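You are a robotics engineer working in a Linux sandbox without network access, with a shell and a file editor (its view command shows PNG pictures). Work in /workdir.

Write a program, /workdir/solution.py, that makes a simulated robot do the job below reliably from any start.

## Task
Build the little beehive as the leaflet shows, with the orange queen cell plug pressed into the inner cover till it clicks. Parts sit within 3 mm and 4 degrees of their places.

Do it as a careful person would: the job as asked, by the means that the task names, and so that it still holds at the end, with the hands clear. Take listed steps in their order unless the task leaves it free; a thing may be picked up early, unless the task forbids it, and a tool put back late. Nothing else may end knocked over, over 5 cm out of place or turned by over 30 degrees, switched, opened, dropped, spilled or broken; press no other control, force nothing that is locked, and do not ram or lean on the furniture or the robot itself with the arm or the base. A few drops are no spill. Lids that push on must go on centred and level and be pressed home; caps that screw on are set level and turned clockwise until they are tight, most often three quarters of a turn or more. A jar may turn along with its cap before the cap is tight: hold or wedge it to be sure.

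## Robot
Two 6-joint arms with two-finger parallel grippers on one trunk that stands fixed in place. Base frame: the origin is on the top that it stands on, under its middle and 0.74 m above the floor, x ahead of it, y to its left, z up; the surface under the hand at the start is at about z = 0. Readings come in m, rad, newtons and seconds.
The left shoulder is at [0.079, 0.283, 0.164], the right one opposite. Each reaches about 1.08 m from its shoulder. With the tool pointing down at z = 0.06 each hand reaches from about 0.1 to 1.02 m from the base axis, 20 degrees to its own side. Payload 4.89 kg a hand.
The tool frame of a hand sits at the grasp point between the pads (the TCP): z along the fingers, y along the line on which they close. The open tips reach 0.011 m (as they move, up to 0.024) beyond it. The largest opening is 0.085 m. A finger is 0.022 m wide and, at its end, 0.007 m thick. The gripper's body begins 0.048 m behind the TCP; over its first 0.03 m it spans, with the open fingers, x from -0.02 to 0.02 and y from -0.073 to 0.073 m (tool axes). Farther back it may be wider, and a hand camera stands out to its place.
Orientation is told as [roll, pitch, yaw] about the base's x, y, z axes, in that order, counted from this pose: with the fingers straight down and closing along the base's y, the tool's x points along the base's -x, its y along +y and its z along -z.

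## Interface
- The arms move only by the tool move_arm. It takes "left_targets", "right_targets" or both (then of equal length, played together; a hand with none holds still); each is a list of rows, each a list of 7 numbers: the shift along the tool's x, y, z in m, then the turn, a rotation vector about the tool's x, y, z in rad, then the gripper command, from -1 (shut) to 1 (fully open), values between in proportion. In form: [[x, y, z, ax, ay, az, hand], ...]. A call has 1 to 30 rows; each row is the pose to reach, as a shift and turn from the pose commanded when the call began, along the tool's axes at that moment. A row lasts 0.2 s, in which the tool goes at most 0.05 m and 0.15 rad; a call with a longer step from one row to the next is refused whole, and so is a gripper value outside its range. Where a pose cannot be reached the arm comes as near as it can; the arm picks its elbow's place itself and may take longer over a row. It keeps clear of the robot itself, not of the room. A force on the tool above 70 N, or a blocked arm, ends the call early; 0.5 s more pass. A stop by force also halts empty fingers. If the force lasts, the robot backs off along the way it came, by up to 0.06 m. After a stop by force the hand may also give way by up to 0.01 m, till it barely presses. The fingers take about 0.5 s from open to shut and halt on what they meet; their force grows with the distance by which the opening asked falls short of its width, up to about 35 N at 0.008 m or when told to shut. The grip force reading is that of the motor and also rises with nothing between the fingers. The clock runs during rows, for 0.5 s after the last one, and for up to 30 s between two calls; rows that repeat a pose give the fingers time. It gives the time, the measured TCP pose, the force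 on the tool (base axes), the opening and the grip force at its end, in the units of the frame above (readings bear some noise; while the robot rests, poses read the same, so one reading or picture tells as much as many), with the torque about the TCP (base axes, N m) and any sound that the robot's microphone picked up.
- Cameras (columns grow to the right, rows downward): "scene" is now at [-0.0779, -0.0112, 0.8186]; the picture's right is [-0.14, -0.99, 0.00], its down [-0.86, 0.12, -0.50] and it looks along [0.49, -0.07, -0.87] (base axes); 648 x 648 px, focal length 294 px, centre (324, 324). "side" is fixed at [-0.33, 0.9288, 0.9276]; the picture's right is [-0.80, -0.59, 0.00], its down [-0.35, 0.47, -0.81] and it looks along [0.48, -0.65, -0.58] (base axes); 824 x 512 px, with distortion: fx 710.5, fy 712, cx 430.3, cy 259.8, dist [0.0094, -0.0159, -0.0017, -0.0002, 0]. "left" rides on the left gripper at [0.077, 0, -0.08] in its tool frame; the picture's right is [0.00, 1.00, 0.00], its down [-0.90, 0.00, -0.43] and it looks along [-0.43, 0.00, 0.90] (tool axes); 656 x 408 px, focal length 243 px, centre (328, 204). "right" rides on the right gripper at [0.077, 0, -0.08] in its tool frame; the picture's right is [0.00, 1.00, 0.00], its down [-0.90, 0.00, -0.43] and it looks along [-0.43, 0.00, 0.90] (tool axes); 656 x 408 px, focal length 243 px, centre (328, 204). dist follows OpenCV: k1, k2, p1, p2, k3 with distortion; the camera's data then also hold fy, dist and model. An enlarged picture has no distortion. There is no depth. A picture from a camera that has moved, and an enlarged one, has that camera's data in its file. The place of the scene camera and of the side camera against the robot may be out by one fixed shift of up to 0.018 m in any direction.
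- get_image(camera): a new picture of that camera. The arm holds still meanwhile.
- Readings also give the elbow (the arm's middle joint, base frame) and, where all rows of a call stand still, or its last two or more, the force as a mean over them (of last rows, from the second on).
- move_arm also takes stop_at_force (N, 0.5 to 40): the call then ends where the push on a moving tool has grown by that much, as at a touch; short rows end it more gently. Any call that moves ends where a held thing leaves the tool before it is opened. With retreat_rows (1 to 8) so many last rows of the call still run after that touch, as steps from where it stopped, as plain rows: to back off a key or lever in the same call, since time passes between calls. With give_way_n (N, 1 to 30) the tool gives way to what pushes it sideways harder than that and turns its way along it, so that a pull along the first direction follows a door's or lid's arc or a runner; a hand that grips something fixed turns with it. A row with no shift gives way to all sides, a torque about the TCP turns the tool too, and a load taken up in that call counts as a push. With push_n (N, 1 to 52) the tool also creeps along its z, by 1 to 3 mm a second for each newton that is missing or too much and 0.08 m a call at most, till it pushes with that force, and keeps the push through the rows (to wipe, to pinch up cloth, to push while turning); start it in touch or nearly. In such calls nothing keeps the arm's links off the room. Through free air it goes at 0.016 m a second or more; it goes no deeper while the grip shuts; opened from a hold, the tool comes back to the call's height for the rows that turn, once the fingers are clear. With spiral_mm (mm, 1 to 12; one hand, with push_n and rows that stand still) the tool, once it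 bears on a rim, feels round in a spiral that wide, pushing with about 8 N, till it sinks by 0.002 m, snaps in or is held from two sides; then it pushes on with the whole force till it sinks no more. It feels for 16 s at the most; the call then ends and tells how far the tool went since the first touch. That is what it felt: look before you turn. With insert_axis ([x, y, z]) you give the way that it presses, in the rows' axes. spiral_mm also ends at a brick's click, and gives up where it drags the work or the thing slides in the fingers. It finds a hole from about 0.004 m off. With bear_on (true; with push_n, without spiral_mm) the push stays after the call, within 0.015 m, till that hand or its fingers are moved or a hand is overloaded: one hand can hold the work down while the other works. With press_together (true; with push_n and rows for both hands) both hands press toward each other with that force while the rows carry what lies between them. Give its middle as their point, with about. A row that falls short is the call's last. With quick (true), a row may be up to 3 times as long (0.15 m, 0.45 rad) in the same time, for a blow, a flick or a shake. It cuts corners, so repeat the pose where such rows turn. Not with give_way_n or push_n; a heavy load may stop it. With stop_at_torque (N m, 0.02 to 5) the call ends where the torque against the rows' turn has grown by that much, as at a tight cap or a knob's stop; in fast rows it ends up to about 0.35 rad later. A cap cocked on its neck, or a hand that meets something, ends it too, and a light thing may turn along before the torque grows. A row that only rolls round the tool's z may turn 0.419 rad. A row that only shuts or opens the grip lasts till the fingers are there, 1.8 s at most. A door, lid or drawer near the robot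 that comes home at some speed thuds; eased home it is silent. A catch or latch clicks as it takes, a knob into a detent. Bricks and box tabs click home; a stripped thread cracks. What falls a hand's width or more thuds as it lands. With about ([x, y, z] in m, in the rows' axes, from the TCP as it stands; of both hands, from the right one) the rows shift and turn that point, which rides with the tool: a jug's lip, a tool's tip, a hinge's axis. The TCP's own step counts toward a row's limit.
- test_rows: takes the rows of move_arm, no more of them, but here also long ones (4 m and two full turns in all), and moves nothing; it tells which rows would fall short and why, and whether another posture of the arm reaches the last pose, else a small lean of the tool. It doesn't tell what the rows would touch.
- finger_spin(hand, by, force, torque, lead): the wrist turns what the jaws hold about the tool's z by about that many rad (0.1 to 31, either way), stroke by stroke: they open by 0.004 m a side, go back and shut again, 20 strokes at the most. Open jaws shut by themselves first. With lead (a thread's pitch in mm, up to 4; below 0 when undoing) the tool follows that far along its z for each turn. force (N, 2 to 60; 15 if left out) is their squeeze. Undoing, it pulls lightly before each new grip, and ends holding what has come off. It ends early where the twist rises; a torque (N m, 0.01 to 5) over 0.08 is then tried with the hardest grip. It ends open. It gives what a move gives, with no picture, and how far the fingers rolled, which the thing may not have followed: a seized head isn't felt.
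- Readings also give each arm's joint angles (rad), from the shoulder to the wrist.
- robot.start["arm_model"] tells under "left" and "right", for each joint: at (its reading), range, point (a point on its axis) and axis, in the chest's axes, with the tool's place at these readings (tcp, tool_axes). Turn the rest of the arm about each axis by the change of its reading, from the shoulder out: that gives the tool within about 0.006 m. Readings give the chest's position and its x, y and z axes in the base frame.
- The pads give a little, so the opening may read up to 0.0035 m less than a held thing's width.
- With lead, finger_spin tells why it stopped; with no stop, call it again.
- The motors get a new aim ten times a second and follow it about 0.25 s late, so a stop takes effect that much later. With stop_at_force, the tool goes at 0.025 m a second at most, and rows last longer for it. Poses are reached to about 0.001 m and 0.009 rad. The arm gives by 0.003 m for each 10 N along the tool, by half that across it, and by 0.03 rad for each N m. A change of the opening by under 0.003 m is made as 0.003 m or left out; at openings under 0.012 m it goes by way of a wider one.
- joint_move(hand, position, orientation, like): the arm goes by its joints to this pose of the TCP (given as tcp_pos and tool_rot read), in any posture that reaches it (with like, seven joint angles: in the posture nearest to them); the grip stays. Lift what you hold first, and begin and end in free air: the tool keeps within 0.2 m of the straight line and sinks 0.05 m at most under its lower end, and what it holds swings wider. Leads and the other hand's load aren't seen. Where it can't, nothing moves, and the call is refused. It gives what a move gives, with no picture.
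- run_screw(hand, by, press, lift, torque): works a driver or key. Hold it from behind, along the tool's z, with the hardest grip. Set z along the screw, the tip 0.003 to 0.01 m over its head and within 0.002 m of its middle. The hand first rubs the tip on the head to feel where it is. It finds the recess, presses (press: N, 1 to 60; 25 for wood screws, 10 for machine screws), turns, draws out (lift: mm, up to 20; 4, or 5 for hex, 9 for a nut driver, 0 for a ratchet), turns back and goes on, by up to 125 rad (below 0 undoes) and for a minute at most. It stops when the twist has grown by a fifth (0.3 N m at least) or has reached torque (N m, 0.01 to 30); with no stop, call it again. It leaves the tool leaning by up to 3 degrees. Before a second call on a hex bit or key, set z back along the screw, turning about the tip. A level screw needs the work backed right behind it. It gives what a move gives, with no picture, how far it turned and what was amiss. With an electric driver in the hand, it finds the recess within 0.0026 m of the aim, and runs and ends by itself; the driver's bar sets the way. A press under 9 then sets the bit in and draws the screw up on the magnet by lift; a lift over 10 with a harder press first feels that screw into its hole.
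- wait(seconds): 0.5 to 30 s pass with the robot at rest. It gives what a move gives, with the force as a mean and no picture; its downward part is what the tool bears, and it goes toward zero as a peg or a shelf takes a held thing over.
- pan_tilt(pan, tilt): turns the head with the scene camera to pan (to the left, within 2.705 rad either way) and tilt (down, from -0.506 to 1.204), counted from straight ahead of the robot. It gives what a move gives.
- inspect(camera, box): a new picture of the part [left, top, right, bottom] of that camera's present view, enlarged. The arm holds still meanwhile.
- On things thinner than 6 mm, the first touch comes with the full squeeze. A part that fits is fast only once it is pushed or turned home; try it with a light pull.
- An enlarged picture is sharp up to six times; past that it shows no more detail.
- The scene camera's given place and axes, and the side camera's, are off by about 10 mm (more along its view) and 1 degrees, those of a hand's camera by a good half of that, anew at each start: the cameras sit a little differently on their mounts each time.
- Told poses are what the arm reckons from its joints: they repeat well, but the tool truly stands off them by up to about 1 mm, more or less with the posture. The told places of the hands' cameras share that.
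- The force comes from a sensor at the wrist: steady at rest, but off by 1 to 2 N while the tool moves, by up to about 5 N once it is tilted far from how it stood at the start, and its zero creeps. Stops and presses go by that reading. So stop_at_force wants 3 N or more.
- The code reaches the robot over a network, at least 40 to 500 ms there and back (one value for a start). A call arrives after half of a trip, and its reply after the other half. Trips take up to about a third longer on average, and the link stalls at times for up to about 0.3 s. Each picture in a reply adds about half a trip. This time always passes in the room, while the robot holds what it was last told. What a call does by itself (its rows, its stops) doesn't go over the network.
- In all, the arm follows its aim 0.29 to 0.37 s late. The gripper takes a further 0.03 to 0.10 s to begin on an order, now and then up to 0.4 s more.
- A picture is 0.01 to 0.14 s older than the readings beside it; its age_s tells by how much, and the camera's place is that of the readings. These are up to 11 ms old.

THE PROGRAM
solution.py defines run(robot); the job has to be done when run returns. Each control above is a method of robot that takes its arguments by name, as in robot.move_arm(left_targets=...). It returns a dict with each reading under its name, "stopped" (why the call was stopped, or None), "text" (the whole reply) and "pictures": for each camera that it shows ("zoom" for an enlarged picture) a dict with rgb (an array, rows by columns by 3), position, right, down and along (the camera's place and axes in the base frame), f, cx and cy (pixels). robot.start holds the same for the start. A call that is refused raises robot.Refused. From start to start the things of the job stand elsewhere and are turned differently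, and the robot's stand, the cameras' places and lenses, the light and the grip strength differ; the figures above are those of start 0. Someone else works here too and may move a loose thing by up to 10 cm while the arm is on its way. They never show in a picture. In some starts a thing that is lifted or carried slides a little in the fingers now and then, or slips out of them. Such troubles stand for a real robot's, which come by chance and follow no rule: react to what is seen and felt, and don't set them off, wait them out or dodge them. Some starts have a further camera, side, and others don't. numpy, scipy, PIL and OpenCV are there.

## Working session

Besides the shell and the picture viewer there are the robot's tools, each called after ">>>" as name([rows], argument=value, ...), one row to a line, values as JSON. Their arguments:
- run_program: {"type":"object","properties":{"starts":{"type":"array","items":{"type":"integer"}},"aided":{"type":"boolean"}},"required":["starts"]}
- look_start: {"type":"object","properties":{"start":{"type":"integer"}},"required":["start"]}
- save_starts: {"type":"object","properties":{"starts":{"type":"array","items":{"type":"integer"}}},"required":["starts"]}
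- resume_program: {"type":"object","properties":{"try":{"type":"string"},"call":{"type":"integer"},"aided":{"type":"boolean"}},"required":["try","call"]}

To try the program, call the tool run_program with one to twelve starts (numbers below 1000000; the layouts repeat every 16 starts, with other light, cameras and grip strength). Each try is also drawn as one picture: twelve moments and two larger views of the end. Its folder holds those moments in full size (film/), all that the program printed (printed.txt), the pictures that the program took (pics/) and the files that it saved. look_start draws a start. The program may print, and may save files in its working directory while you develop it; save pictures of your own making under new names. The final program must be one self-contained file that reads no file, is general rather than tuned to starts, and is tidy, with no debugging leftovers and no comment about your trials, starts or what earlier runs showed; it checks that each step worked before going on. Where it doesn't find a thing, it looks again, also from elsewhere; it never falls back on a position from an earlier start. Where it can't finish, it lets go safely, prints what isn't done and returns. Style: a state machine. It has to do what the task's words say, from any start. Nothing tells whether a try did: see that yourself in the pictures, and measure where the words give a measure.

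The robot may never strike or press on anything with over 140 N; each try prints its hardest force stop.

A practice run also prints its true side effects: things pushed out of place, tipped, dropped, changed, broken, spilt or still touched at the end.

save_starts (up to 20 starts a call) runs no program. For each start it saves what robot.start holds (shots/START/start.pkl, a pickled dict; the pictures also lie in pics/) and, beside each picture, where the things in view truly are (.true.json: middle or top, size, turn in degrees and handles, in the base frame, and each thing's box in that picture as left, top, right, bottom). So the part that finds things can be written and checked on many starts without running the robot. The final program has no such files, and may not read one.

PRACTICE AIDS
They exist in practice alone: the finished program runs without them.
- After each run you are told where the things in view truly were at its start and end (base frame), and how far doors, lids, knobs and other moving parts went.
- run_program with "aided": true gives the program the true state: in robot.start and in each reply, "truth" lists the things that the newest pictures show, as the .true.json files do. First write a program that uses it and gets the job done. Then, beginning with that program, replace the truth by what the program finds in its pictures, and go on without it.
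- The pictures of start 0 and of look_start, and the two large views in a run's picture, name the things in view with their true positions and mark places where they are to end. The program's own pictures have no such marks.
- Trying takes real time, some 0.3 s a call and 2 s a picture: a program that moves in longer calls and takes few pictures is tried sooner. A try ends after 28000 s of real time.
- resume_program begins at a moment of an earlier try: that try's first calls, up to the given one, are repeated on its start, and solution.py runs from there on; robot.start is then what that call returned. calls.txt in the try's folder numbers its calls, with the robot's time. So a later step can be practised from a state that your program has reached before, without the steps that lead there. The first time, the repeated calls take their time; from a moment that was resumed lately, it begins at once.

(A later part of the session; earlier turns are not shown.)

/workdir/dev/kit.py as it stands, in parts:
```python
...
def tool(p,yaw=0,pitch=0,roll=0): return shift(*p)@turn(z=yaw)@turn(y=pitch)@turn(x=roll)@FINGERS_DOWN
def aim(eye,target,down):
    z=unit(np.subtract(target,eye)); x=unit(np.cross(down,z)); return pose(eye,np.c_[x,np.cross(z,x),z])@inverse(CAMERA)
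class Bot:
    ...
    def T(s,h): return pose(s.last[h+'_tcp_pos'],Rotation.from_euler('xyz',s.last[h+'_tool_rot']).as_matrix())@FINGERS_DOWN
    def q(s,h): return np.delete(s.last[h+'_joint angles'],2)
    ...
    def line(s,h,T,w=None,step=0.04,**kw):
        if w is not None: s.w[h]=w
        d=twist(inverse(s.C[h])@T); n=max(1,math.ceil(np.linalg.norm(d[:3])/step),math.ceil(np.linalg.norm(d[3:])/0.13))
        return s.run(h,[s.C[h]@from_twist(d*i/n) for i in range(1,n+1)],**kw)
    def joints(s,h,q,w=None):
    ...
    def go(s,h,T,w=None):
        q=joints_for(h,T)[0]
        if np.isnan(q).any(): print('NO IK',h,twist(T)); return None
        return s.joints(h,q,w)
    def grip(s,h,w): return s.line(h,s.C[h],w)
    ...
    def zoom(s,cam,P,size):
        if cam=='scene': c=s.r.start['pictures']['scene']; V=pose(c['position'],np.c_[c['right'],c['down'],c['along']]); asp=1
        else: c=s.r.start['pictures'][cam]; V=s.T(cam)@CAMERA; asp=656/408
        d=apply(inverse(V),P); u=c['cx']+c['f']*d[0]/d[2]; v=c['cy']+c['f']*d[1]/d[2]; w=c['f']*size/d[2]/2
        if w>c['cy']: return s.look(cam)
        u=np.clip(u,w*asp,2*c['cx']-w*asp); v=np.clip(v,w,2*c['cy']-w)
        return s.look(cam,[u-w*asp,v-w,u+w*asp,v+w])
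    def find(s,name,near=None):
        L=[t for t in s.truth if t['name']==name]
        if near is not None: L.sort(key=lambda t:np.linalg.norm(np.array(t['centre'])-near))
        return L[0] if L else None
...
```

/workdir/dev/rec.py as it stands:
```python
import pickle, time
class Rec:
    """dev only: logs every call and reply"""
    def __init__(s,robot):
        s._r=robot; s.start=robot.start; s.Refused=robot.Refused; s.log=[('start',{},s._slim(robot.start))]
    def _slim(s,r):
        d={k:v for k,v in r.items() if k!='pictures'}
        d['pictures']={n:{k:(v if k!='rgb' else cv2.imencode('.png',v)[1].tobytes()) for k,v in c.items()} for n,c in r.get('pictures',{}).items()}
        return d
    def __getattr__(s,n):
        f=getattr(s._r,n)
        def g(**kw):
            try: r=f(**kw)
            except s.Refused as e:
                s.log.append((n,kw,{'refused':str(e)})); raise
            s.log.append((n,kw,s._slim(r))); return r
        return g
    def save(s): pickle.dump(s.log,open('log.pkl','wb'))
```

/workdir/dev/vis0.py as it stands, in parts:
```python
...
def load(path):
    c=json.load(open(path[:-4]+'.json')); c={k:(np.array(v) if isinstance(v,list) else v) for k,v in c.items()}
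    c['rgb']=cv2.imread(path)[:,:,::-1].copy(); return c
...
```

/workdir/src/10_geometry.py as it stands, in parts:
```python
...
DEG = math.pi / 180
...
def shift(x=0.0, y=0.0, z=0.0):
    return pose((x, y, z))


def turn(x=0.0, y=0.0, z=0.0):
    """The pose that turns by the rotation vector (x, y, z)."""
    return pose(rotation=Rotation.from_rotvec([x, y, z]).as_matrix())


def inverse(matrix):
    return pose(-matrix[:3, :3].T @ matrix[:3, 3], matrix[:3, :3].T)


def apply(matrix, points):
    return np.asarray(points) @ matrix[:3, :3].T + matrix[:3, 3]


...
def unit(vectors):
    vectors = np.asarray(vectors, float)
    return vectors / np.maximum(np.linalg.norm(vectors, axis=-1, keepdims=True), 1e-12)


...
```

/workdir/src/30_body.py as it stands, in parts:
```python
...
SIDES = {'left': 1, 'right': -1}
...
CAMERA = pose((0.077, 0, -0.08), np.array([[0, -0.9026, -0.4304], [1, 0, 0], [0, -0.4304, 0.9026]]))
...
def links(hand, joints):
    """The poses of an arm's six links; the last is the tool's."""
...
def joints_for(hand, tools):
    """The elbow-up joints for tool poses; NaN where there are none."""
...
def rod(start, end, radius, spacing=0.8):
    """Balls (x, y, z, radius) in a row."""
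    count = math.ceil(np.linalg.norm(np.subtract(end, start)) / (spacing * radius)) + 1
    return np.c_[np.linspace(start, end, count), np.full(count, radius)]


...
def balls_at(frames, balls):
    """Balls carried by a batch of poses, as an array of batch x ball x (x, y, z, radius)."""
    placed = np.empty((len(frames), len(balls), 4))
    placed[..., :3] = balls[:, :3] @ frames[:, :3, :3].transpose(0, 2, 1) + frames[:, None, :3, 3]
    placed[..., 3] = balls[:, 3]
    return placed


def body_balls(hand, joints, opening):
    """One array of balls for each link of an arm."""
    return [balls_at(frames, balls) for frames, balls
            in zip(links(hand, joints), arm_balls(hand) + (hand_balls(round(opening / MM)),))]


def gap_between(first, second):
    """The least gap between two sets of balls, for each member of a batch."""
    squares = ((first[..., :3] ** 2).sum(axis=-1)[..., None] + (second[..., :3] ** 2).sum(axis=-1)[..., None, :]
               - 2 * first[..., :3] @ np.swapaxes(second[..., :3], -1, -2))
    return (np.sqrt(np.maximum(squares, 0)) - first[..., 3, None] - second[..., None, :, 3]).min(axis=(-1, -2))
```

>>> run_program(starts=[3], aided=true)

```text
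start 3: the program ran to its end; ended at 299 s after 291 calls; force stops 1, the hardest at 79 N; side effects: none; picture: runs/008_start3/film.png
truly, at the start (base frame, m): hive floor middle [0.425, -0.006, 0.068], turned -90.0 degrees; blue side board middle [0.175, 0.299, 0.069], turned -108.0 degrees; blue side board middle [0.216, 0.286, 0.069], turned -108.0 degrees; yellow entrance board middle [0.258, 0.272, 0.069], turned -108.0 degrees; white vent board middle [0.3, 0.258, 0.069], turned -108.0 degrees; wax frame middle [0.239, -0.201, 0.058], turned -110.0 degrees; wax frame middle [0.223, -0.245, 0.058], turned -110.0 degrees; wax frame middle [0.207, -0.288, 0.058], turned -110.0 degrees; fondant feeder middle [0.401, -0.334, 0.05], turned 20.0 degrees; inner cover middle [0.464, 0.293, 0.014], turned 73.0 degrees; hive roof middle [0.586, -0.287, 0.034], turned -89.0 degrees; queen cell plug middle [0.251, 0.038, 0.008], turned -68.0 degrees; beehive leaflet middle [0.702, 0.285, 0.133], turned -89.0 degrees; board rack middle [0.237, 0.279, 0.013], turned -108.0 degrees; hand brush middle [0.74, -0.42, 0.039], turned -82.0 degrees; frame rack middle [0.223, -0.245, 0.011], turned -110.0 degrees
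truly, at the end (base frame, m): hive floor middle [0.425, -0.006, 0.068], turned -90.0 degrees; blue side board middle [0.175, 0.299, 0.069], turned -108.0 degrees; blue side board middle [0.216, 0.286, 0.069], turned -108.0 degrees; yellow entrance board middle [0.258, 0.272, 0.069], turned -108.0 degrees; white vent board middle [0.3, 0.258, 0.069], turned -108.0 degrees; wax frame middle [0.239, -0.202, 0.058], turned -110.0 degrees; wax frame middle [0.223, -0.245, 0.058], turned -110.0 degrees; wax frame middle [0.292, -0.316, 0.055], turned -108.0 degrees; fondant feeder middle [0.401, -0.334, 0.05], turned 20.0 degrees; inner cover middle [0.464, 0.293, 0.014], turned 73.0 degrees; hive roof middle [0.586, -0.287, 0.034], turned -89.0 degrees; queen cell plug middle [0.251, 0.038, 0.008], turned -68.0 degrees
{'stopped': None, 'text': "right hand would fall short: row 27, 28, 29, 30 (row 27: the arm would meet the robot's body; short by 0.008 m and 0.0 rad; no clear posture reaches the last pose from here; it does with the tool turned by [-0.262, 0.0, 0.0] rad about the base axes)", 'right hand would fall short': "row 27, 28, 29, 30 (row 27: the arm would meet the robot's body; short by 0.008 m and 0.0 rad; no clear posture reaches the last pose from here; it does with the tool turned by [-0.262, 0.0, 0.0] rad about the base axes)", 'pictures': {}}
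right wax frame [-0.094 -0.904] True 0.0869 [0.207, -0.288, 0.058] -110.0 [0.209, -0.289, 0.058] 0 False
right wax frame [-0.113 -0.45 ] True 0.0846 [0.209, -0.289, 0.058] -110.0 [0.212, -0.29, 0.058] 0 False
right wax frame [-0.147 -0.002] True 0.0833 [0.212, -0.29, 0.058] -110.0 [0.214, -0.29, 0.058] 0 False
right wax frame [-0.188  0.398] True 0.0796 [0.214, -0.29, 0.058] -110.0 [0.217, -0.291, 0.058] 0 False
SHORT ched as far as the arm can: row 9 (row 9: the arm would meet the robot's body; short by 0.013 m and 0.087 rad)
right fondant feeder [-0.745 -0.906] None 0.339 [0.401, -0.334, 0.05] 20.0 [0.401, -0.334, 0.05] 0 False
right fondant feeder [-0.92 -0.45] None 0.339 [0.401, -0.334, 0.05] 20.0 [0.401, -0.334, 0.05] 0 False
right fondant feeder [-0.915  0.   ] None 0.339 [0.401, -0.334, 0.05] 20.0 [0.401, -0.334, 0.05] 0 False
right fondant feeder [-0.84   0.396] stopped in row 2 (right hand): the force on the tool passed its limit at 79 N (the readings are from after the stop); the commanded pose is now the measured one 0.339 [0.401, -0.334, 0.05] 20.0 [0.401, -0.334, 0.05] 0 False
left blue side board [-0.206 -0.908] True 0.0751 [0.175, 0.299, 0.069] -108.0 [0.177, 0.298, 0.069] 2 False
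left blue side board [-0.213 -0.454] True 0.0726 [0.175, 0.299, 0.069] -108.0 [0.177, 0.298, 0.069] 2 False
left blue side board [-0.232 -0.003] True 0.0702 [0.175, 0.299, 0.069] -108.0 [0.177, 0.298, 0.069] 2 False
left blue side board [-0.262  0.394] True 0.0666 [0.175, 0.299, 0.069] -108.0 [0.177, 0.298, 0.069] 2 False
```

```bash
cd /workdir && cat > tmp/t2.py <<'E'
import pickle,re
for f in ('10_geometry','30_body'): exec(open(f'src/{f}.py').read())
np.set_printoptions(precision=3,suppress=True,linewidth=200)
L=pickle.load(open('runs/008_start3/log.pkl','rb'))
for i,(n,kw,r) in enumerate(L):
    if r.get('stopped'): print('STOP',r['right_tcp_pos'],r['right_tool_rot'],r['right_contact_force'],r['right_joint angles'],r['text'][-300:][:0])
    if 'probe' in r:
        h,Ts,qs,ws=r['probe']; m=re.search(r'row (\d+): ([^;]*); short by ([\d.]+) m',r['text'])
        if not m: print(i,'free',r['text'][:50]); continue
        k=int(m[1])-1; d=unit(Ts[1][:3,3]-Ts[0][:3,3]); T=shift(*(-d*float(m[3])))@Ts[k]; q=joints_for(h,T)
        if k==0 or np.isnan(q).any(): print(i,'row',k,m[2],q); continue
        B=body_balls(h,q,ws[h]); O=body_balls('left',qs['left'],ws['left'])
        loc=apply(inverse(links(h,q)[0][0]),T[:3,3])
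        if 'other' in m[2] or T[2,3]>0.31 or i>50:
            print(i,k,m[2][-22:],T[:3,3],'hand-hand',gap_between(B[5],O[5]),'any',gap_between(np.hstack(B),np.hstack(O)),'mast',gap_between(np.hstack(B[3:]),rod((0,0,0),(-0.078,0,0.8),0.01)[None])+0.01)
        else:
            sph=balls_at(links(h,q)[0],np.array([[0,0.138,0,0.0]]))
            print(i,k,m[2][-22:],ws[h],loc,q[0,1:3],'hand:sh,up,fore',[float(np.round(gap_between(B[5],B[j])[0],3)) for j in(0,1,2)],'sph',gap_between(B[5],sph),'wrist-up',gap_between(np.hstack(B[3:5]),B[1]),'mast',gap_between(np.hstack(B[3:]),rod((0,0,0),(-0.078,0,0.8),0.01)[None])+0.01)
E
python3 tmp/t2.py
```

```text
4 26  meet the robot's body 0.085 [ 0.169  0.134 -0.054] [-0.815  2.653] hand:sh,up,fore [0.008, 0.066, 0.129] sph [0.072] wrist-up [0.068] mast [0.276]
6 row 24 the arm would meet the robot's body [[nan nan nan nan nan nan]]
7 13  meet the robot's body 0.085 [0.07  0.255 0.014] [-1.208  2.573] hand:sh,up,fore [0.001, 0.047, 0.153] sph [0.082] wrist-up [0.093] mast [0.26]
8 23  meet the robot's body 0.085 [ 0.157  0.139 -0.052] [-0.777  2.619] hand:sh,up,fore [0.01, 0.063, 0.129] sph [0.075] wrist-up [0.081] mast [0.275]
9 9  meet the robot's body 0.085 [0.191 0.215 0.069] [-0.923  2.446] hand:sh,up,fore [0.1, 0.132, 0.149] sph [0.164] wrist-up [0.135] mast [0.359]
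10 23  meet the robot's body 0.085 [0.139 0.156 0.012] [-0.916  2.486] hand:sh,up,fore [0.027, 0.081, 0.13] sph [0.092] wrist-up [0.125] mast [0.169]
11 27  meet the robot's body 0.085 [0.123 0.046 0.034] [-0.692  2.381] hand:sh,up,fore [0.019, 0.075, 0.081] sph [0.113] wrist-up [0.148] mast [0.279]
12 25  meet the robot's body 0.085 [ 0.145  0.134 -0.01 ] [-0.954  2.56 ] hand:sh,up,fore [0.02, 0.087, 0.126] sph [0.088] wrist-up [0.101] mast [0.291]
13 29  meet the robot's body 0.085 [0.046 0.114 0.093] [-0.903  2.24 ] hand:sh,up,fore [0.026, 0.025, 0.084] sph [0.091] wrist-up [0.142] mast [0.306]
14 free every row is in reach
15 19  meet the robot's body 0.085 [0.146 0.138 0.097] [-0.93   2.287] hand:sh,up,fore [0.073, 0.12, 0.123] sph [0.14] wrist-up [0.181] mast [0.351]
16 free every row is in reach
17 free every row is in reach
18 27  meet the robot's body 0.085 [0.127 0.134 0.025] [-1.021  2.477] hand:sh,up,fore [0.024, 0.085, 0.123] sph [0.091] wrist-up [0.128] mast [0.167]
19 23  meet the robot's body 0.085 [0.105 0.203 0.044] [-0.656  2.332] hand:sh,up,fore [0.015, 0.058, 0.137] sph [0.085] wrist-up [0.144] mast [0.179]
20 24  meet the robot's body 0.085 [0.066 0.192 0.089] [-1.087  2.305] hand:sh,up,fore [0.016, 0.048, 0.133] sph [0.085] wrist-up [0.145] mast [0.186]
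21 18  meet the robot's body 0.085 [ 0.156  0.14  -0.027] [-0.838  2.573] hand:sh,up,fore [0.024, 0.09, 0.129] sph [0.09] wrist-up [0.096] mast [0.283]
22 free every row is in reach
23 free every row is in reach
24 24  meet the robot's body 0.085 [ 0.154  0.134 -0.065] [-0.875  2.691] hand:sh,up,fore [0.021, 0.097, 0.129] sph [0.089] wrist-up [0.055] mast [0.132]
25 25  meet the robot's body 0.085 [ 0.105  0.108 -0.032] [-0.643  2.505] hand:sh,up,fore [0.024, 0.045, 0.111] sph [0.091] wrist-up [0.117] mast [0.312]
26 26  meet the robot's body 0.085 [0.096 0.164 0.062] [-0.856  2.319] hand:sh,up,fore [0.022, 0.068, 0.126] sph [0.086] wrist-up [0.146] mast [0.242]
27 17  meet the robot's body 0.085 [ 0.165  0.148 -0.057] [-0.855  2.676] hand:sh,up,fore [0.009, 0.074, 0.133] sph [0.078] wrist-up [0.06] mast [0.356]
29 free every row is in reach
30 row 25 the arm would meet the robot's body [[nan nan nan nan nan nan]]
31 free every row is in reach
32 23  meet the robot's body 0.035 [ 0.135  0.117 -0.054] [-0.79   2.615] hand:sh,up,fore [0.022, 0.087, 0.122] sph [0.091] wrist-up [0.084] mast [0.228]
33 free every row is in reach
34 17  meet the robot's body 0.035 [0.102 0.234 0.007] [-1.003  2.547] hand:sh,up,fore [0.018, 0.071, 0.149] sph [0.089] wrist-up [0.108] mast [0.252]
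35 free every row is in reach
36 free every row is in reach
37 row 24 the arm would meet the robot's body [[nan nan nan nan nan nan]]
38 25  meet the robot's body 0.035 [0.065 0.141 0.095] [-1.078  2.27 ] hand:sh,up,fore [0.02, 0.056, 0.111] sph [0.084] wrist-up [0.151] mast [0.25]
39 row 22 the arm would meet the robot's body [[nan nan nan nan nan nan]]
40 22  meet the robot's body 0.035 [0.108 0.145 0.018] [-0.578  2.355] hand:sh,up,fore [0.023, 0.067, 0.121] sph [0.089] wrist-up [0.14] mast [0.436]
41 28  meet the robot's body 0.035 [0.119 0.134 0.028] [-1.05  2.47] hand:sh,up,fore [0.025, 0.082, 0.123] sph [0.091] wrist-up [0.129] mast [0.187]
42 free every row is in reach
43 free every row is in reach
44 row 12 the arm would meet the robot's body [[nan nan nan nan nan nan]]
45 26  meet the robot's body 0.035 [ 0.14   0.125 -0.082] [-0.567  2.614] hand:sh,up,fore [0.009, 0.061, 0.125] sph [0.075] wrist-up [0.083] mast [0.331]
46 free every row is in reach
47 row 21 the arm would meet the robot's body [[nan nan nan nan nan nan]]
48 free every row is in reach
49 row 22 the arm would meet the robot's body [[nan nan nan nan nan nan]]
50 14  meet the robot's body 0.035 [ 0.147  0.209 -0.009] [-1.175  2.67 ] hand:sh,up,fore [0.03, 0.103, 0.148] sph [0.094] wrist-up [0.063] mast [0.3]
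51 26  meet the robot's body [0.077 0.003 0.047] hand-hand [0.382] any [0.124] mast [0.035]
52 27  meet the robot's body [0.058 0.015 0.233] hand-hand [0.301] any [0.154] mast [-0.013]
53 row 0 the arm would meet the robot's body [[ 0.21  -0.984  2.613  1.629  1.571  0.023]]
54 free every row is in reach
55 free every row is in reach
56 24  meet the robot's body [ 0.047 -0.079  0.156] hand-hand [0.392] any [0.219] mast [0.006]
57 free every row is in reach
58 free every row is in reach
59 29  meet the robot's body [ 0.048 -0.009  0.217] hand-hand [0.327] any [0.172] mast [0.]
60 row 0 the arm would meet the robot's body [[nan nan nan nan nan nan]]
62 free every row is in reach
63 free every row is in reach
64 free every row is in reach
65 free every row is in reach
66 free every row is in reach
67 free every row is in reach
69 free every row is in reach
70 free every row is in reach
71 free every row is in reach
72 free every row is in reach
73 free every row is in reach
74 free every row is in reach
76 free every row is in reach
77 free every row is in reach
78 free every row is in reach
79 free every row is in reach
80 free every row is in reach
81 free every row is in reach
83 free every row is in reach
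84 free every row is in reach
85 free every row is in reach
86 free every row is in reach
87 free every row is in reach
88 free every row is in reach
90 free every row is in reach
91 free every row is in reach
92 free every row is in reach
93 free every row is in reach
94 free every row is in reach
95 free every row is in reach
98 free every row is in reach
99 free every row is in reach
100 free every row is in reach
101 free every row is in reach
102 free every row is in reach
103 free every row is in reach
STOP [0.5935, -0.8026, 0.4145] [0.035, 0.007, -0.827] [11.6, 14.0, 2.4] [-0.84, 0.396, 0.0, 0.913, 1.302, 1.536, -0.012] 
```

View /workdir/shots/0/pics/000_side.png

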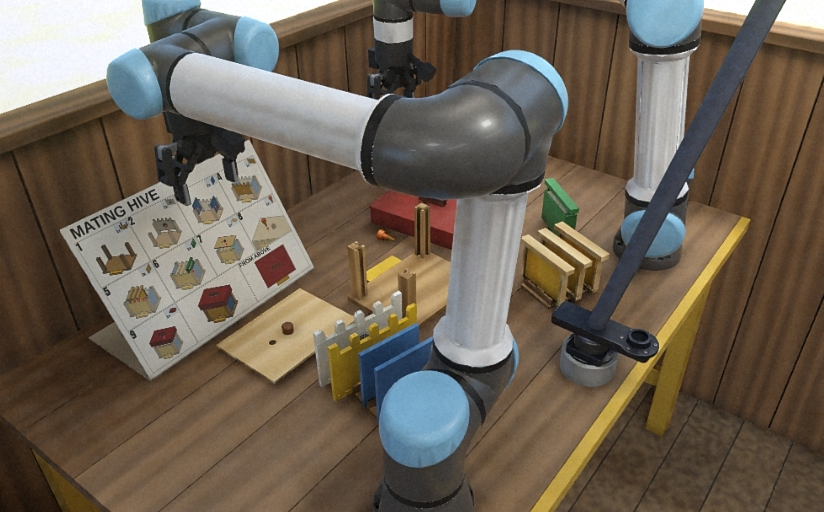

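```bash
cd /workdir && cat >> tmp/t2.py <<'E'
print('----')
for i in (9,15,51,52,53,56,59):
    r=L[i][2]; h,Ts,qs,ws=r['probe']; m=re.search(r'row (\d+): ([^;]*); short by ([\d.]+) m',r['text'])
    k=int(m[1])-1; d=unit(Ts[1][:3,3]-Ts[0][:3,3]); T=shift(*(-d*float(m[3])))@Ts[k]; q=joints_for(h,T)
    Lk=links(h,q); print(i,q,'elbow',apply(Lk[2][0],[0,0.138,0]),'w1',Lk[3][0][:3,3],'wc',Lk[4][0][:3,3],'cam',(T@CAMERA)[:3,3],'tcp',T[:3,3],m[3])
print(qs, apply(links('left',qs['left'])[2][0],[0,-0.138,0]))
E
python3 tmp/t2.py | sed -n '/----/,$p'
```

```text
----
9 [[-0.716 -0.923  2.446  1.7    1.228  0.489]] elbow [-0.105 -0.093  0.42 ] w1 [ 0.1   -0.455  0.439] wc [ 0.262 -0.418  0.457] cam [ 0.288 -0.324  0.307] tcp [ 0.346 -0.383  0.233] 0.003
15 [[-0.708 -0.93   2.287  1.372  1.554 -2.425]] elbow [-0.109 -0.094  0.418] w1 [ 0.092 -0.448  0.501] wc [ 0.255 -0.411  0.503] cam [ 0.27  -0.486  0.341] tcp [ 0.261 -0.41   0.261] 0.01
51 [[1.209 0.11  2.323 2.433 1.571 1.883]] elbow [-0.053 -0.328  0.586] w1 [ 0.167 -0.138  0.289] wc [0.077 0.003 0.289] cam [0.017 0.051 0.127] tcp [0.077 0.003 0.047] 0.011
52 [[ 1.261 -0.149  2.002  1.852  1.571  1.079]] elbow [-0.091 -0.438  0.584] w1 [ 0.155 -0.122  0.475] wc [0.058 0.015 0.475] cam [-0.018  0.001  0.313] tcp [0.058 0.015 0.233] 0.003
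53 [[ 0.21  -0.984  2.613  1.629  1.571  0.023]] elbow [-0.315 -0.359  0.399] w1 [ 0.097 -0.412  0.376] wc [ 0.167 -0.26   0.376] cam [ 0.091 -0.275  0.214] tcp [ 0.167 -0.26   0.134] 0.009
56 [[ 1.204 -0.337  2.349  2.012  1.571  1.882]] elbow [-0.119 -0.502  0.565] w1 [ 0.137 -0.22   0.398] wc [ 0.047 -0.079  0.398] cam [-0.013 -0.031  0.236] tcp [ 0.047 -0.079  0.156] 0.008
59 [[ 1.267 -0.2    2.086  1.886  1.571  1.694]] elbow [-0.097 -0.459  0.581] w1 [ 0.146 -0.145  0.459] wc [ 0.048 -0.009  0.459] cam [-0.022  0.022  0.297] tcp [ 0.048 -0.009  0.217] 0.01
{'left': array([ 0.103, -0.4  ,  1.6  ,  1.201,  1.573,  0.   ]), 'right': array([ 0.101, -0.398,  1.599,  1.199,  1.573,  0.002])} [-0.119  0.3    0.555]
```

```bash
cd /workdir && python3 - <<'E'
import json,numpy as np
c=json.load(open('runs/005_start0/pics/032_zoom.json')); c={k:np.array(v) for k,v in c.items()}
def bp(u,v,z):
    d=c['along']+c['right']*(u-c['cx'])/c['f']+c['down']*(v-c['cy'])/c['f']; return c['position']+d*(z-c['position'][2])/d[2]
a=bp((792-492)/.75,(697-612)/.75,0.003); b=bp((718-492)/.75,(895-612)/.75,0.011); print(a,b,np.degrees(np.arctan2(*(a-b)[1::-1])))
j=json.load(open('shots/0/pics/000_scene.true.json')); j=j.get('things',j) if isinstance(j,dict) else j
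print([t for t in j if 'plug' in t['name']])
E
```

```text
[ 0.54648546 -0.10182354  0.003     ] [ 0.57977507 -0.09344293  0.011     ] -165.8694910566452
[{'name': 'queen cell plug', 'centre': [0.559, -0.102, 0.008], 'size': [0.022, 0.022, 0.042], 'yaw': -126.0, 'tilt': 76, 'foot_top_z': [-0.01, 0.026], 'box': [324, 272, 331, 279]}]
```

```bash
cd /workdir && cat > dev/probe2.py <<'E'
def main(robot):
    b=Bot(robot); S=list(robot.start['truth'])
    rest=np.array([0.1,-0.4,1.6,1.2,math.pi/2,0])
    for h in SIDES: b.joints(h,rest)
    def note(t): robot.log[-1][2]['note']=t
    def say(h,t): print(t,b.last[h+'_tcp_pos'],b.last[h+'_contact_force'],b.last[h+'_width'],b.last.get('heard',''),(b.last['stopped'] or '')[:30]); b.last.pop('heard',0)
    Ht=[t for t in S if t['name']=='hive floor'][0]; H=shift(*Ht['centre'][:2])@turn(z=Ht['yaw']*DEG)@shift(y=0.015)
    c=H[:3,3]+[0,0,0.07]
    b.zoom('scene',c,0.4); note('cal scene')
    for h in SIDES:
        for yaw,dx,dy,z in((-2.3,0,0,.36),(-1.5,-.1,0,.36),(-0.7,0,.1,.34),(0,0,0,.4),(0,.1,0,.33),(0.8,0,-.1,.34),(1.6,-.08,.06,.38),(2.3,0,0,.36)):
            T=aim(H[:3,3]+[dx,dy,z],c,[math.cos(yaw),math.sin(yaw),0])
            if b.go(h,T) is None: continue
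            b.zoom(h,c,0.3); note('cal '+h); b.last.update(robot.wait(seconds=0.5))
        b.joints(h,rest)
    eye=robot.start['pictures']['scene']['position']
    def present(h,name,ahead,size,views):
        P=np.array([0.36,0.07*SIDES[h],0.42]); az=math.atan2(P[1]-eye[1],P[0]-eye[0])
        for pitch,spin in views:
            T=tool(P,az,pitch*DEG)@turn(z=spin*DEG)@shift(z=-ahead)
            if b.go(h,T) is None: continue
            b.zoom('scene',P,size); note(f'{name} {pitch} {spin}'); robot.log[-1][2]['tool']=b.T(h)
    for w in(0.085,0.035,0.0):
        b.grip('right',w); present('right',f'grip{w}',-0.07,0.3,[(-47,0),(-47,90)]+[(-47,150)]*(w==0.035))
    b.joints('right',rest)
    def near(h,p,yaw):
        o=[tool(p,yaw+k*math.pi) for k in(0,1)]; q=joints_for(h,o); return o[np.nanargmin(np.abs(q[:,5]))]
    def pick(h,name,nr,top,depth,w0,ax):
        t=sorted([t for t in S if t['name']==name],key=lambda t:0 if nr is None else np.linalg.norm(t['centre']-nr))[0]
        c=t['centre']; T=near(h,[c[0],c[1],top-depth+0.024],t['yaw']*DEG+ax)
        up=T.copy(); up[2,3]=0.32; b.go(h,up,w0); b.line(h,shift(z=0.05)@T); b.line(h,T,stop_at_force=6); b.grip(h,0); say(h,'got '+name); b.line(h,up)
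        return inverse(T)@shift(c[0],c[1],t['foot_top_z'][0])@turn(z=t['yaw']*DEG),up,T
    def put(h,name,G,local,lyaw,seat,w1,both=True):
        o=[H@shift(*local,seat)@turn(z=lyaw+k*math.pi)@inverse(G) for k in range(1+both)]; q=joints_for(h,o); T=o[np.nanargmin(np.abs(q[:,5]))]
        up=T.copy(); up[2,3]=0.34; b.go(h,up); b.line(h,shift(z=max(0.146-seat,0.02))@T)
        b.line(h,shift(z=-0.02)@T,step=0.01,stop_at_force=6); say(h,'seat %s %.1f'%(name,(b.T(h)[2,3]-T[2,3])*1e3)); b.grip(h,w1); b.line(h,up)
    plate=[(-47,90),(-47,-90),(-47,10),(100,40)]
    for name,nr,local,lyaw,views in(('white vent board',None,(0,.067),0,plate),('blue side board',np.array([.5,.2,0]),(.097,0),math.pi/2,plate),('blue side board',np.array([0,.2,0]),(-.097,0),math.pi/2,[]),('yellow entrance board',None,(0,-.067),0,plate[:2])):
        G,_,_=pick('left',name,nr,0.13,0.036,0.028,0)
        if views: present('left',name,0.05,0.22,views)
        put('left',name,G,local,lyaw,0.014,0.03)
    b.joints('left',rest)
    for k,x in enumerate((-.06,-.02,.02)):
        G,_,_=pick('right','wax frame',np.array([[.172,-.138,.058],[.156,-.181,.058],[.139,-.224,.058]][k]),0.108,0.03,0.04,math.pi/2)
        if k==0: present('right','frame',0.045,0.19,plate+[(-47,45)])
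        put('right','frame',G,(x,0),0,0.026,0.031)
        if k==1: b.go('right',tool([0.3,-0.2,0.3])); b.zoom('right',np.array([.156,-.181,.02]),0.2); note('frame rack')
    G,_,_=pick('right','fondant feeder',None,0.1,0.02,0.045,math.pi/2); present('right','feeder',0.055,0.19,plate+[(-47,45)]); put('right','feeder',G,(.06,0),0,0.026,0.031)
    b.go('right',aim(c+[0,0,0.3],c,[1,0,0])); b.zoom('right',c,0.3); note('filled')
    G,up,T=pick('right','hive roof',None,0.068,0.018,0.045,0); present('right','roof',0.04,0.32,[(-47,90),(-47,0),(120,0),(90,30)])
    up=shift(y=-0.05)@up; T=shift(y=-0.05)@T; b.go('right',up); b.line('right',shift(z=0.02)@T); b.line('right',shift(z=-0.01)@T,stop_at_force=6); b.grip('right',0.045); b.line('right',up); b.joints('right',rest)
    [t for t in S if t['name']=='hive roof'][0]['centre'][1]-=0.05
    G,_,_=pick('left','inner cover',None,0.028,0.019,0.045,math.pi/2); present('left','cover',0.03,0.28,[(-47,90),(-47,0),(120,0),(90,30)]); put('left','cover',G,(0,0),0,0.136,0.04,False); b.joints('left',rest)
    b.zoom('scene',c+[0,0,0.05],0.33); note('covered'); t=b.find('inner cover'); print(t)
    hole=apply(shift(*t['centre'][:2],t['foot_top_z'][0])@turn(z=t['yaw']*DEG),[-0.038,0,0.006])
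    h='right'; head=np.array([0.574,-0.098,0.012]); A=tool(head,14*DEG,76*DEG); T=tool(head,14*DEG,30*DEG)@shift(z=-0.02); G=inverse(T)@A
    b.go(h,shift(z=0.2)@T@shift(z=-0.06),0.04); b.line(h,T@shift(z=-0.06)); b.zoom(h,head,0.1); note('plug pre'); b.line(h,T,stop_at_force=6); b.grip(h,0); say(h,'plug'); b.line(h,shift(z=0.3)@T); b.zoom(h,apply(b.T(h),[0,0,0.03]),0.09); note('plug held')
    present(h,'plug',0.03,0.19,[(-47,90),(-47,-90)])
    T=tool(hole+[0,0,0.005],math.pi)@inverse(G); print(joints_for(h,T))
    if np.isnan(joints_for(h,T)).any(): T=tool(hole+[0,0,0.005],math.pi-0.6)@inverse(G)
    b.go(h,shift(z=0.1)@T); b.line(h,shift(z=0.04)@T); b.zoom(h,hole,0.1); note('plug over'); b.zoom('scene',hole,0.25); note('plug over'); print(b.find('queen cell plug'))
    b.line(h,T,step=0.005,stop_at_force=4); say(h,'in %.1f'%((b.T(h)[2,3]-T[2,3])*1e3)); print(b.find('queen cell plug')); b.zoom(h,hole,0.1); note('plug in')
    b.grip(h,0.04); b.line(h,b.C[h]@shift(z=-0.08)); b.zoom(h,hole,0.1); note('plug left'); print(b.find('queen cell plug'))
    T=tool(hole+[0,0,0.024+0.035]); b.go(h,shift(z=0.05)@T,0); b.line(h,T)
    for f in(5,10,15,22,30):
        b.line(h,shift(z=-0.035)@T,step=0.002,stop_at_force=f); say(h,'press %d'%f); print(b.find('queen cell plug')); b.line(h,shift(z=0.006)@b.C[h])
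    b.line(h,shift(z=0.1)@T,0.05); b.zoom(h,hole,0.1); note('plug home'); b.joints(h,rest); b.zoom('scene',hole,0.25); note('plug home')
    G,_,_=pick('right','hive roof',None,0.068,0.018,0.045,0); put('right','roof',G,(0,0),0,0.125,0.04); b.joints(h,rest); b.zoom('scene',c+[0,0,0.05],0.35); note('done')
E
cat src/10_geometry.py src/30_body.py dev/rec.py dev/kit.py dev/probe2.py > solution.py
```

```text
(no output)
```

>>> run_program(starts=[0], aided=true)

```text
start 0: the program ran to its end; ended at 715 s after 303 calls; force stops 0; side effects: none; picture: runs/009_start0/film.png
truly, at the start (base frame, m): hive floor middle [0.403, 0.01, 0.068], turned 85.0 degrees; blue side board middle [0.204, 0.277, 0.069], turned -104.0 degrees; blue side board middle [0.247, 0.266, 0.069], turned -104.0 degrees; yellow entrance board middle [0.289, 0.256, 0.069], turned -104.0 degrees; white vent board middle [0.332, 0.245, 0.069], turned -104.0 degrees; wax frame middle [0.172, -0.138, 0.058], turned -111.0 degrees; wax frame middle [0.156, -0.181, 0.058], turned -111.0 degrees; wax frame middle [0.139, -0.224, 0.058], turned -111.0 degrees; fondant feeder middle [0.264, -0.376, 0.05], turned -128.0 degrees; inner cover middle [0.502, 0.266, 0.014], turned -91.0 degrees; hive roof middle [0.528, -0.237, 0.034], turned -174.0 degrees; queen cell plug middle [0.559, -0.102, 0.008], turned -126.0 degrees; beehive leaflet middle [0.708, 0.29, 0.133], turned -89.0 degrees; cell block middle [0.226, -0.03, 0.017], turned -90.0 degrees
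truly, at the end (base frame, m): hive floor middle [0.403, 0.009, 0.068], turned 86.0 degrees; blue side board middle [0.324, -0.218, 0.004], turned 105.0 degrees; blue side board middle [0.394, 0.139, 0.139], turned -145.0 degrees; yellow entrance board middle [0.456, 0.006, 0.075], turned 85.0 degrees; white vent board middle [0.154, -0.024, 0.024], turned 74.0 degrees; wax frame middle [0.365, -0.043, 0.056], turned -113.0 degrees; wax frame middle [0.388, -0.002, 0.072], turned -113.0 degrees; wax frame middle [0.38, 0.031, 0.065], turned -112.0 degrees; fondant feeder middle [0.264, -0.377, 0.05], turned -129.0 degrees; inner cover middle [0.403, 0.015, 0.163], turned 103.0 degrees; hive roof middle [0.286, -0.171, 0.092], turned -142.0 degrees; queen cell plug middle [0.41, -0.024, 0.149], turned 14.0 degrees
nt feeder [0.2655, -0.3771, 0.1244] [-0.2, 0.0, -0.4] 0.0  
seat feeder 80.1 [0.3945, 0.0713, 0.2101] [-0.3, -0.2, 0.1] 0.0  stopped in row 6 (right hand):
got hive roof [0.5284, -0.2367, 0.0746] [-1.3, -0.4, -0.1] 0.0179  
got inner cover [0.5017, 0.2655, 0.0361] [-0.6, -0.9, 8.3] 0.0218  
seat cover 22.8 [0.3878, 0.0115, 0.1918] [0.1, -1.4, 2.1] 0.0215  stopped in row 2 (left hand): 
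{'name': 'inner cover', 'centre': [0.389, 0.009, 0.168], 'size': [0.218, 0.158, 0.028], 'yaw': 96.0, 'tilt': 15, 'foot_top_z': [0.129, 0.208]}
plug [0.5837, -0.0951, 0.029] [-0.3, -0.3, 0.5] 0.0215  
[[ 0.4366  0.495   1.4618  1.2031  1.2617 -2.8281]]
{'name': 'queen cell plug', 'centre': [0.394, -0.029, 0.165], 'size': [0.022, 0.022, 0.042], 'yaw': 12.0, 'tilt': 1, 'foot_top_z': [0.143, 0.186]}
in 35.0 [0.408, -0.0285, 0.1889] [-0.7, -0.9, 2.6] 0.0215  stopped in row 3 (right hand):
{'name': 'queen cell plug', 'centre': [0.394, -0.029, 0.159], 'size': [0.022, 0.022, 0.042], 'yaw': 12.0, 'tilt': 2, 'foot_top_z': [0.138, 0.18]}
{'name': 'queen cell plug', 'centre': [0.396, -0.024, 0.156], 'size': [0.022, 0.022, 0.042], 'yaw': 9.0, 'tilt': 14, 'foot_top_z': [0.132, 0.18]}
press 5 [0.3929, -0.0278, 0.1989] [0.9, -1.2, 5.1] 0.0 snap stopped in row 5 (right hand):
{'name': 'queen cell plug', 'centre': [0.398, -0.023, 0.153], 'size': [0.022, 0.022, 0.042], 'yaw': 9.0, 'tilt': 12, 'foot_top_z': [0.13, 0.176]}
press 10 [0.3925, -0.0285, 0.2007] [0.2, -0.1, 1.6] 0.0  stopped in row 6 (right hand):
{'name': 'queen cell plug', 'centre': [0.397, -0.024, 0.154], 'size': [0.022, 0.022, 0.042], 'yaw': 10.0, 'tilt': 14, 'foot_top_z': [0.131, 0.178]}
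press 15 [0.393, -0.0285, 0.2004] [-0.3, 0.2, 1.7] 0.0  stopped in row 8 (right hand):
{'name': 'queen cell plug', 'centre': [0.398, -0.023, 0.154], 'size': [0.022, 0.022, 0.042], 'yaw': 10.0, 'tilt': 14, 'foot_top_z': [0.131, 0.178]}
press 22 [0.3934, -0.0275, 0.1987] [0.5, -1.2, 5.5] 0.0  stopped in row 12 (right hand)
{'name': 'queen cell plug', 'centre': [0.4, -0.022, 0.153], 'size': [0.022, 0.022, 0.042], 'yaw': 10.0, 'tilt': 13, 'foot_top_z': [0.129, 0.176]}
press 30 [0.3935, -0.028, 0.1979] [1.3, -0.2, 4.9] 0.0  stopped in row 12 (right hand)
{'name': 'queen cell plug', 'centre': [0.401, -0.022, 0.152], 'size': [0.022, 0.022, 0.042], 'yaw': 10.0, 'tilt': 13, 'foot_top_z': [0.128, 0.175]}
got hive roof [0.5248, -0.2901, 0.0732] [0.0, -0.2, 0.2] 0.0  
seat roof 7.0 [0.3866, 0.0101, 0.206] [0.3, 0.2, 1.8] 0.0  stopped in row 3 (right hand):
```

```bash
cd /workdir && head -30 runs/009_start0/printed.txt | cut -c1-200; python3 - <<'E'
import pickle
L=pickle.load(open('/workdir/runs/009_start0/log.pkl','rb'))
import os; os.makedirs('/workdir/tmp/p9',exist_ok=True)
for i,(n,kw,r) in enumerate(L):
    if 'note' in r:
        c=list(r['pictures'].values())[0]; open(f"/workdir/tmp/p9/{i:03d}_{r['note'].replace(' ','_')}.png",'wb').write(c['rgb'])
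    if r.get('heard') or 'left the tool' in (r.get('stopped') or ''): print(i,r.get('heard'),r['stopped'][:60] if r['stopped'] else '',r['time_s'],r['left_tcp_pos'],r['left_tool_rot'])
E
ls tmp/p9 | tr '\n' ' '
```

```text
NO IK right [ 0.3647 -0.0148  0.2547 -2.6469 -1.1846 -0.5988]
SHORT roached as far as the arm can: row 6 (row 6: the arm would meet the other arm; short by 0.018 m and 0.122 rad)
SHORT roached as far as the arm can: row 1 (row 1: the arm would meet the other arm; short by 0.001 m and 0.087 rad)
NO IK right [ 0.4107 -0.0768  0.3723  2.616   0.5168  1.0974]
got white vent board [0.3314, 0.2452, 0.1182] [0.8, 0.3, 1.0] 0.0082  
seat white vent board 112.2 [0.3213, 0.0168, 0.2362] [0.0, -0.1, 0.2] 0.0082  stopped in row 3 (left hand): 
got blue side board [0.2475, 0.2662, 0.1174] [0.3, -0.6, 1.1] 0.0082  
seat blue side board 118.7 [0.3975, 0.1077, 0.2427] [0.5, -0.2, 0.5] 0.0082  stopped in row 3 (left hand): 
SHORT oached as far as the arm can: row 2 (row 2: the arm would meet the robot's body; short by 0.003 m and 0.0 rad)
got blue side board [0.2032, 0.2768, 0.1212] [0.8, -0.4, 0.9] 0.0082  
seat blue side board 110.1 [0.3782, -0.0859, 0.2341] [-0.2, 0.2, -0.1] 0.0082  stopped in row 4 (left hand): 
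got yellow entrance board [0.2913, 0.2564, 0.1192] [-0.2, -0.2, 0.4] 0.0082  
seat yellow entrance board 1.4 [0.4554, 0.0045, 0.1254] [-0.5, -0.4, 0.9] 0.0082  stopped in row 15 (left hand):
got wax frame [0.1732, -0.137, 0.1021] [-0.5, 0.1, 0.5] 0.0215  
seat frame 104.5 [0.3841, -0.0474, 0.2245] [-0.4, 0.0, 1.6] 0.0215  stopped in row 3 (right hand):
got wax frame [0.1557, -0.1809, 0.1017] [-0.2, -0.4, 0.6] 0.0215  
seat frame -2.2 [0.3866, -0.0082, 0.1178] [-0.4, -0.1, -0.8] 0.0215  stopped in row 15 (right hand)
got wax frame [0.1384, -0.2239, 0.1042] [-0.5, -0.2, 0.5] 0.0215  
seat frame 2.6 [0.3894, 0.0311, 0.1226] [-0.1, -0.8, 0.1] 0.0215  stopped in row 13 (right hand)
SHORT oached as far as the arm can: row 2 (row 2: the arm would meet the robot's body; short by 0.019 m and 0.0 rad)
got fondant feeder [0.2655, -0.3771, 0.1244] [-0.2, 0.0, -0.4] 0.0  
seat feeder 80.1 [0.3945, 0.0713, 0.2101] [-0.3, -0.2, 0.1] 0.0  stopped in row 6 (right hand):
got hive roof [0.5284, -0.2367, 0.0746] [-1.3, -0.4, -0.1] 0.0179  
got inner cover [0.5017, 0.2655, 0.0361] [-0.6, -0.9, 8.3] 0.0218  
seat cover 22.8 [0.3878, 0.0115, 0.1918] [0.1, -1.4, 2.1] 0.0215  stopped in row 2 (left hand): 
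{'name': 'inner cover', 'centre': [0.389, 0.009, 0.168], 'size': [0.218, 0.158, 0.028], 'yaw': 96.0, 'tilt': 15, 'foot_top_z': [0.129, 0.208]}
plug [0.5837, -0.0951, 0.029] [-0.3, -0.3, 0.5] 0.0215  
[[ 0.4366  0.495   1.4618  1.2031  1.2617 -2.8281]]
{'name': 'queen cell plug', 'centre': [0.394, -0.029, 0.165], 'size': [0.022, 0.022, 0.042], 'yaw': 12.0, 'tilt': 1, 'foot_top_z': [0.143, 0.186]}
in 35.0 [0.408, -0.0285, 0.1889] [-0.7, -0.9, 2.6] 0.0215  stopped in row 3 (right hand):
219 None stopped in row 8 (right hand): the held thing left the tool; 524.6 [0.3469, 0.2567, 0.4567] [0.0, 0.007, -0.107]
278 snap stopped in row 5 (right hand): the force on the tool changed 661.9 [0.3432, 0.2504, 0.4593] [0.023, -0.007, -0.108]
003_cal_scene.png 005_cal_left.png 008_cal_left.png 011_cal_left.png 014_cal_left.png 017_cal_left.png 020_cal_left.png 023_cal_left.png 026_cal_left.png 031_cal_right.png 034_cal_right.png 037_cal_right.png 040_cal_right.png 043_cal_right.png 046_cal_right.png 049_cal_right.png 054_grip0.085_-47_0.png 056_grip0.085_-47_90.png 059_grip0.035_-47_0.png 061_grip0.035_-47_90.png 064_grip0.0_-47_0.png 066_grip0.0_-47_90.png 075_white_vent_board_-47_90.png 078_white_vent_board_-47_-90.png 080_white_vent_board_-47_10.png 083_white_vent_board_100_40.png 097_blue_side_board_-47_90.png 100_blue_side_board_-47_-90.png 102_blue_side_board_-47_10.png 105_blue_side_board_100_40.png 128_yellow_entrance_board_-47_90.png 131_yellow_entrance_board_-47_-90.png 145_frame_-47_90.png 148_frame_-47_-90.png 150_frame_-47_10.png 153_frame_100_40.png 156_frame_-47_45.png 173_frame_rack.png 190_feeder_-47_90.png 193_feeder_-47_-90.png 195_feeder_-47_10.png 198_feeder_100_40.png 201_feeder_-47_45.png 208_filled.png 215_roof_-47_90.png 217_roof_-47_0.png 220_roof_120_0.png 222_roof_90_30.png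 235_cover_-47_90.png 237_cover_-47_0.png 240_cover_120_0.png 242_cover_90_30.png 251_covered.png 254_plug_pre.png 258_plug_held.png 261_plug_-47_90.png 264_plug_-47_-90.png 268_plug_over.png 269_plug_over.png 271_plug_in.png 274_plug_left.png 289_plug_home.png 291_plug_home.png 303_done.png 
```

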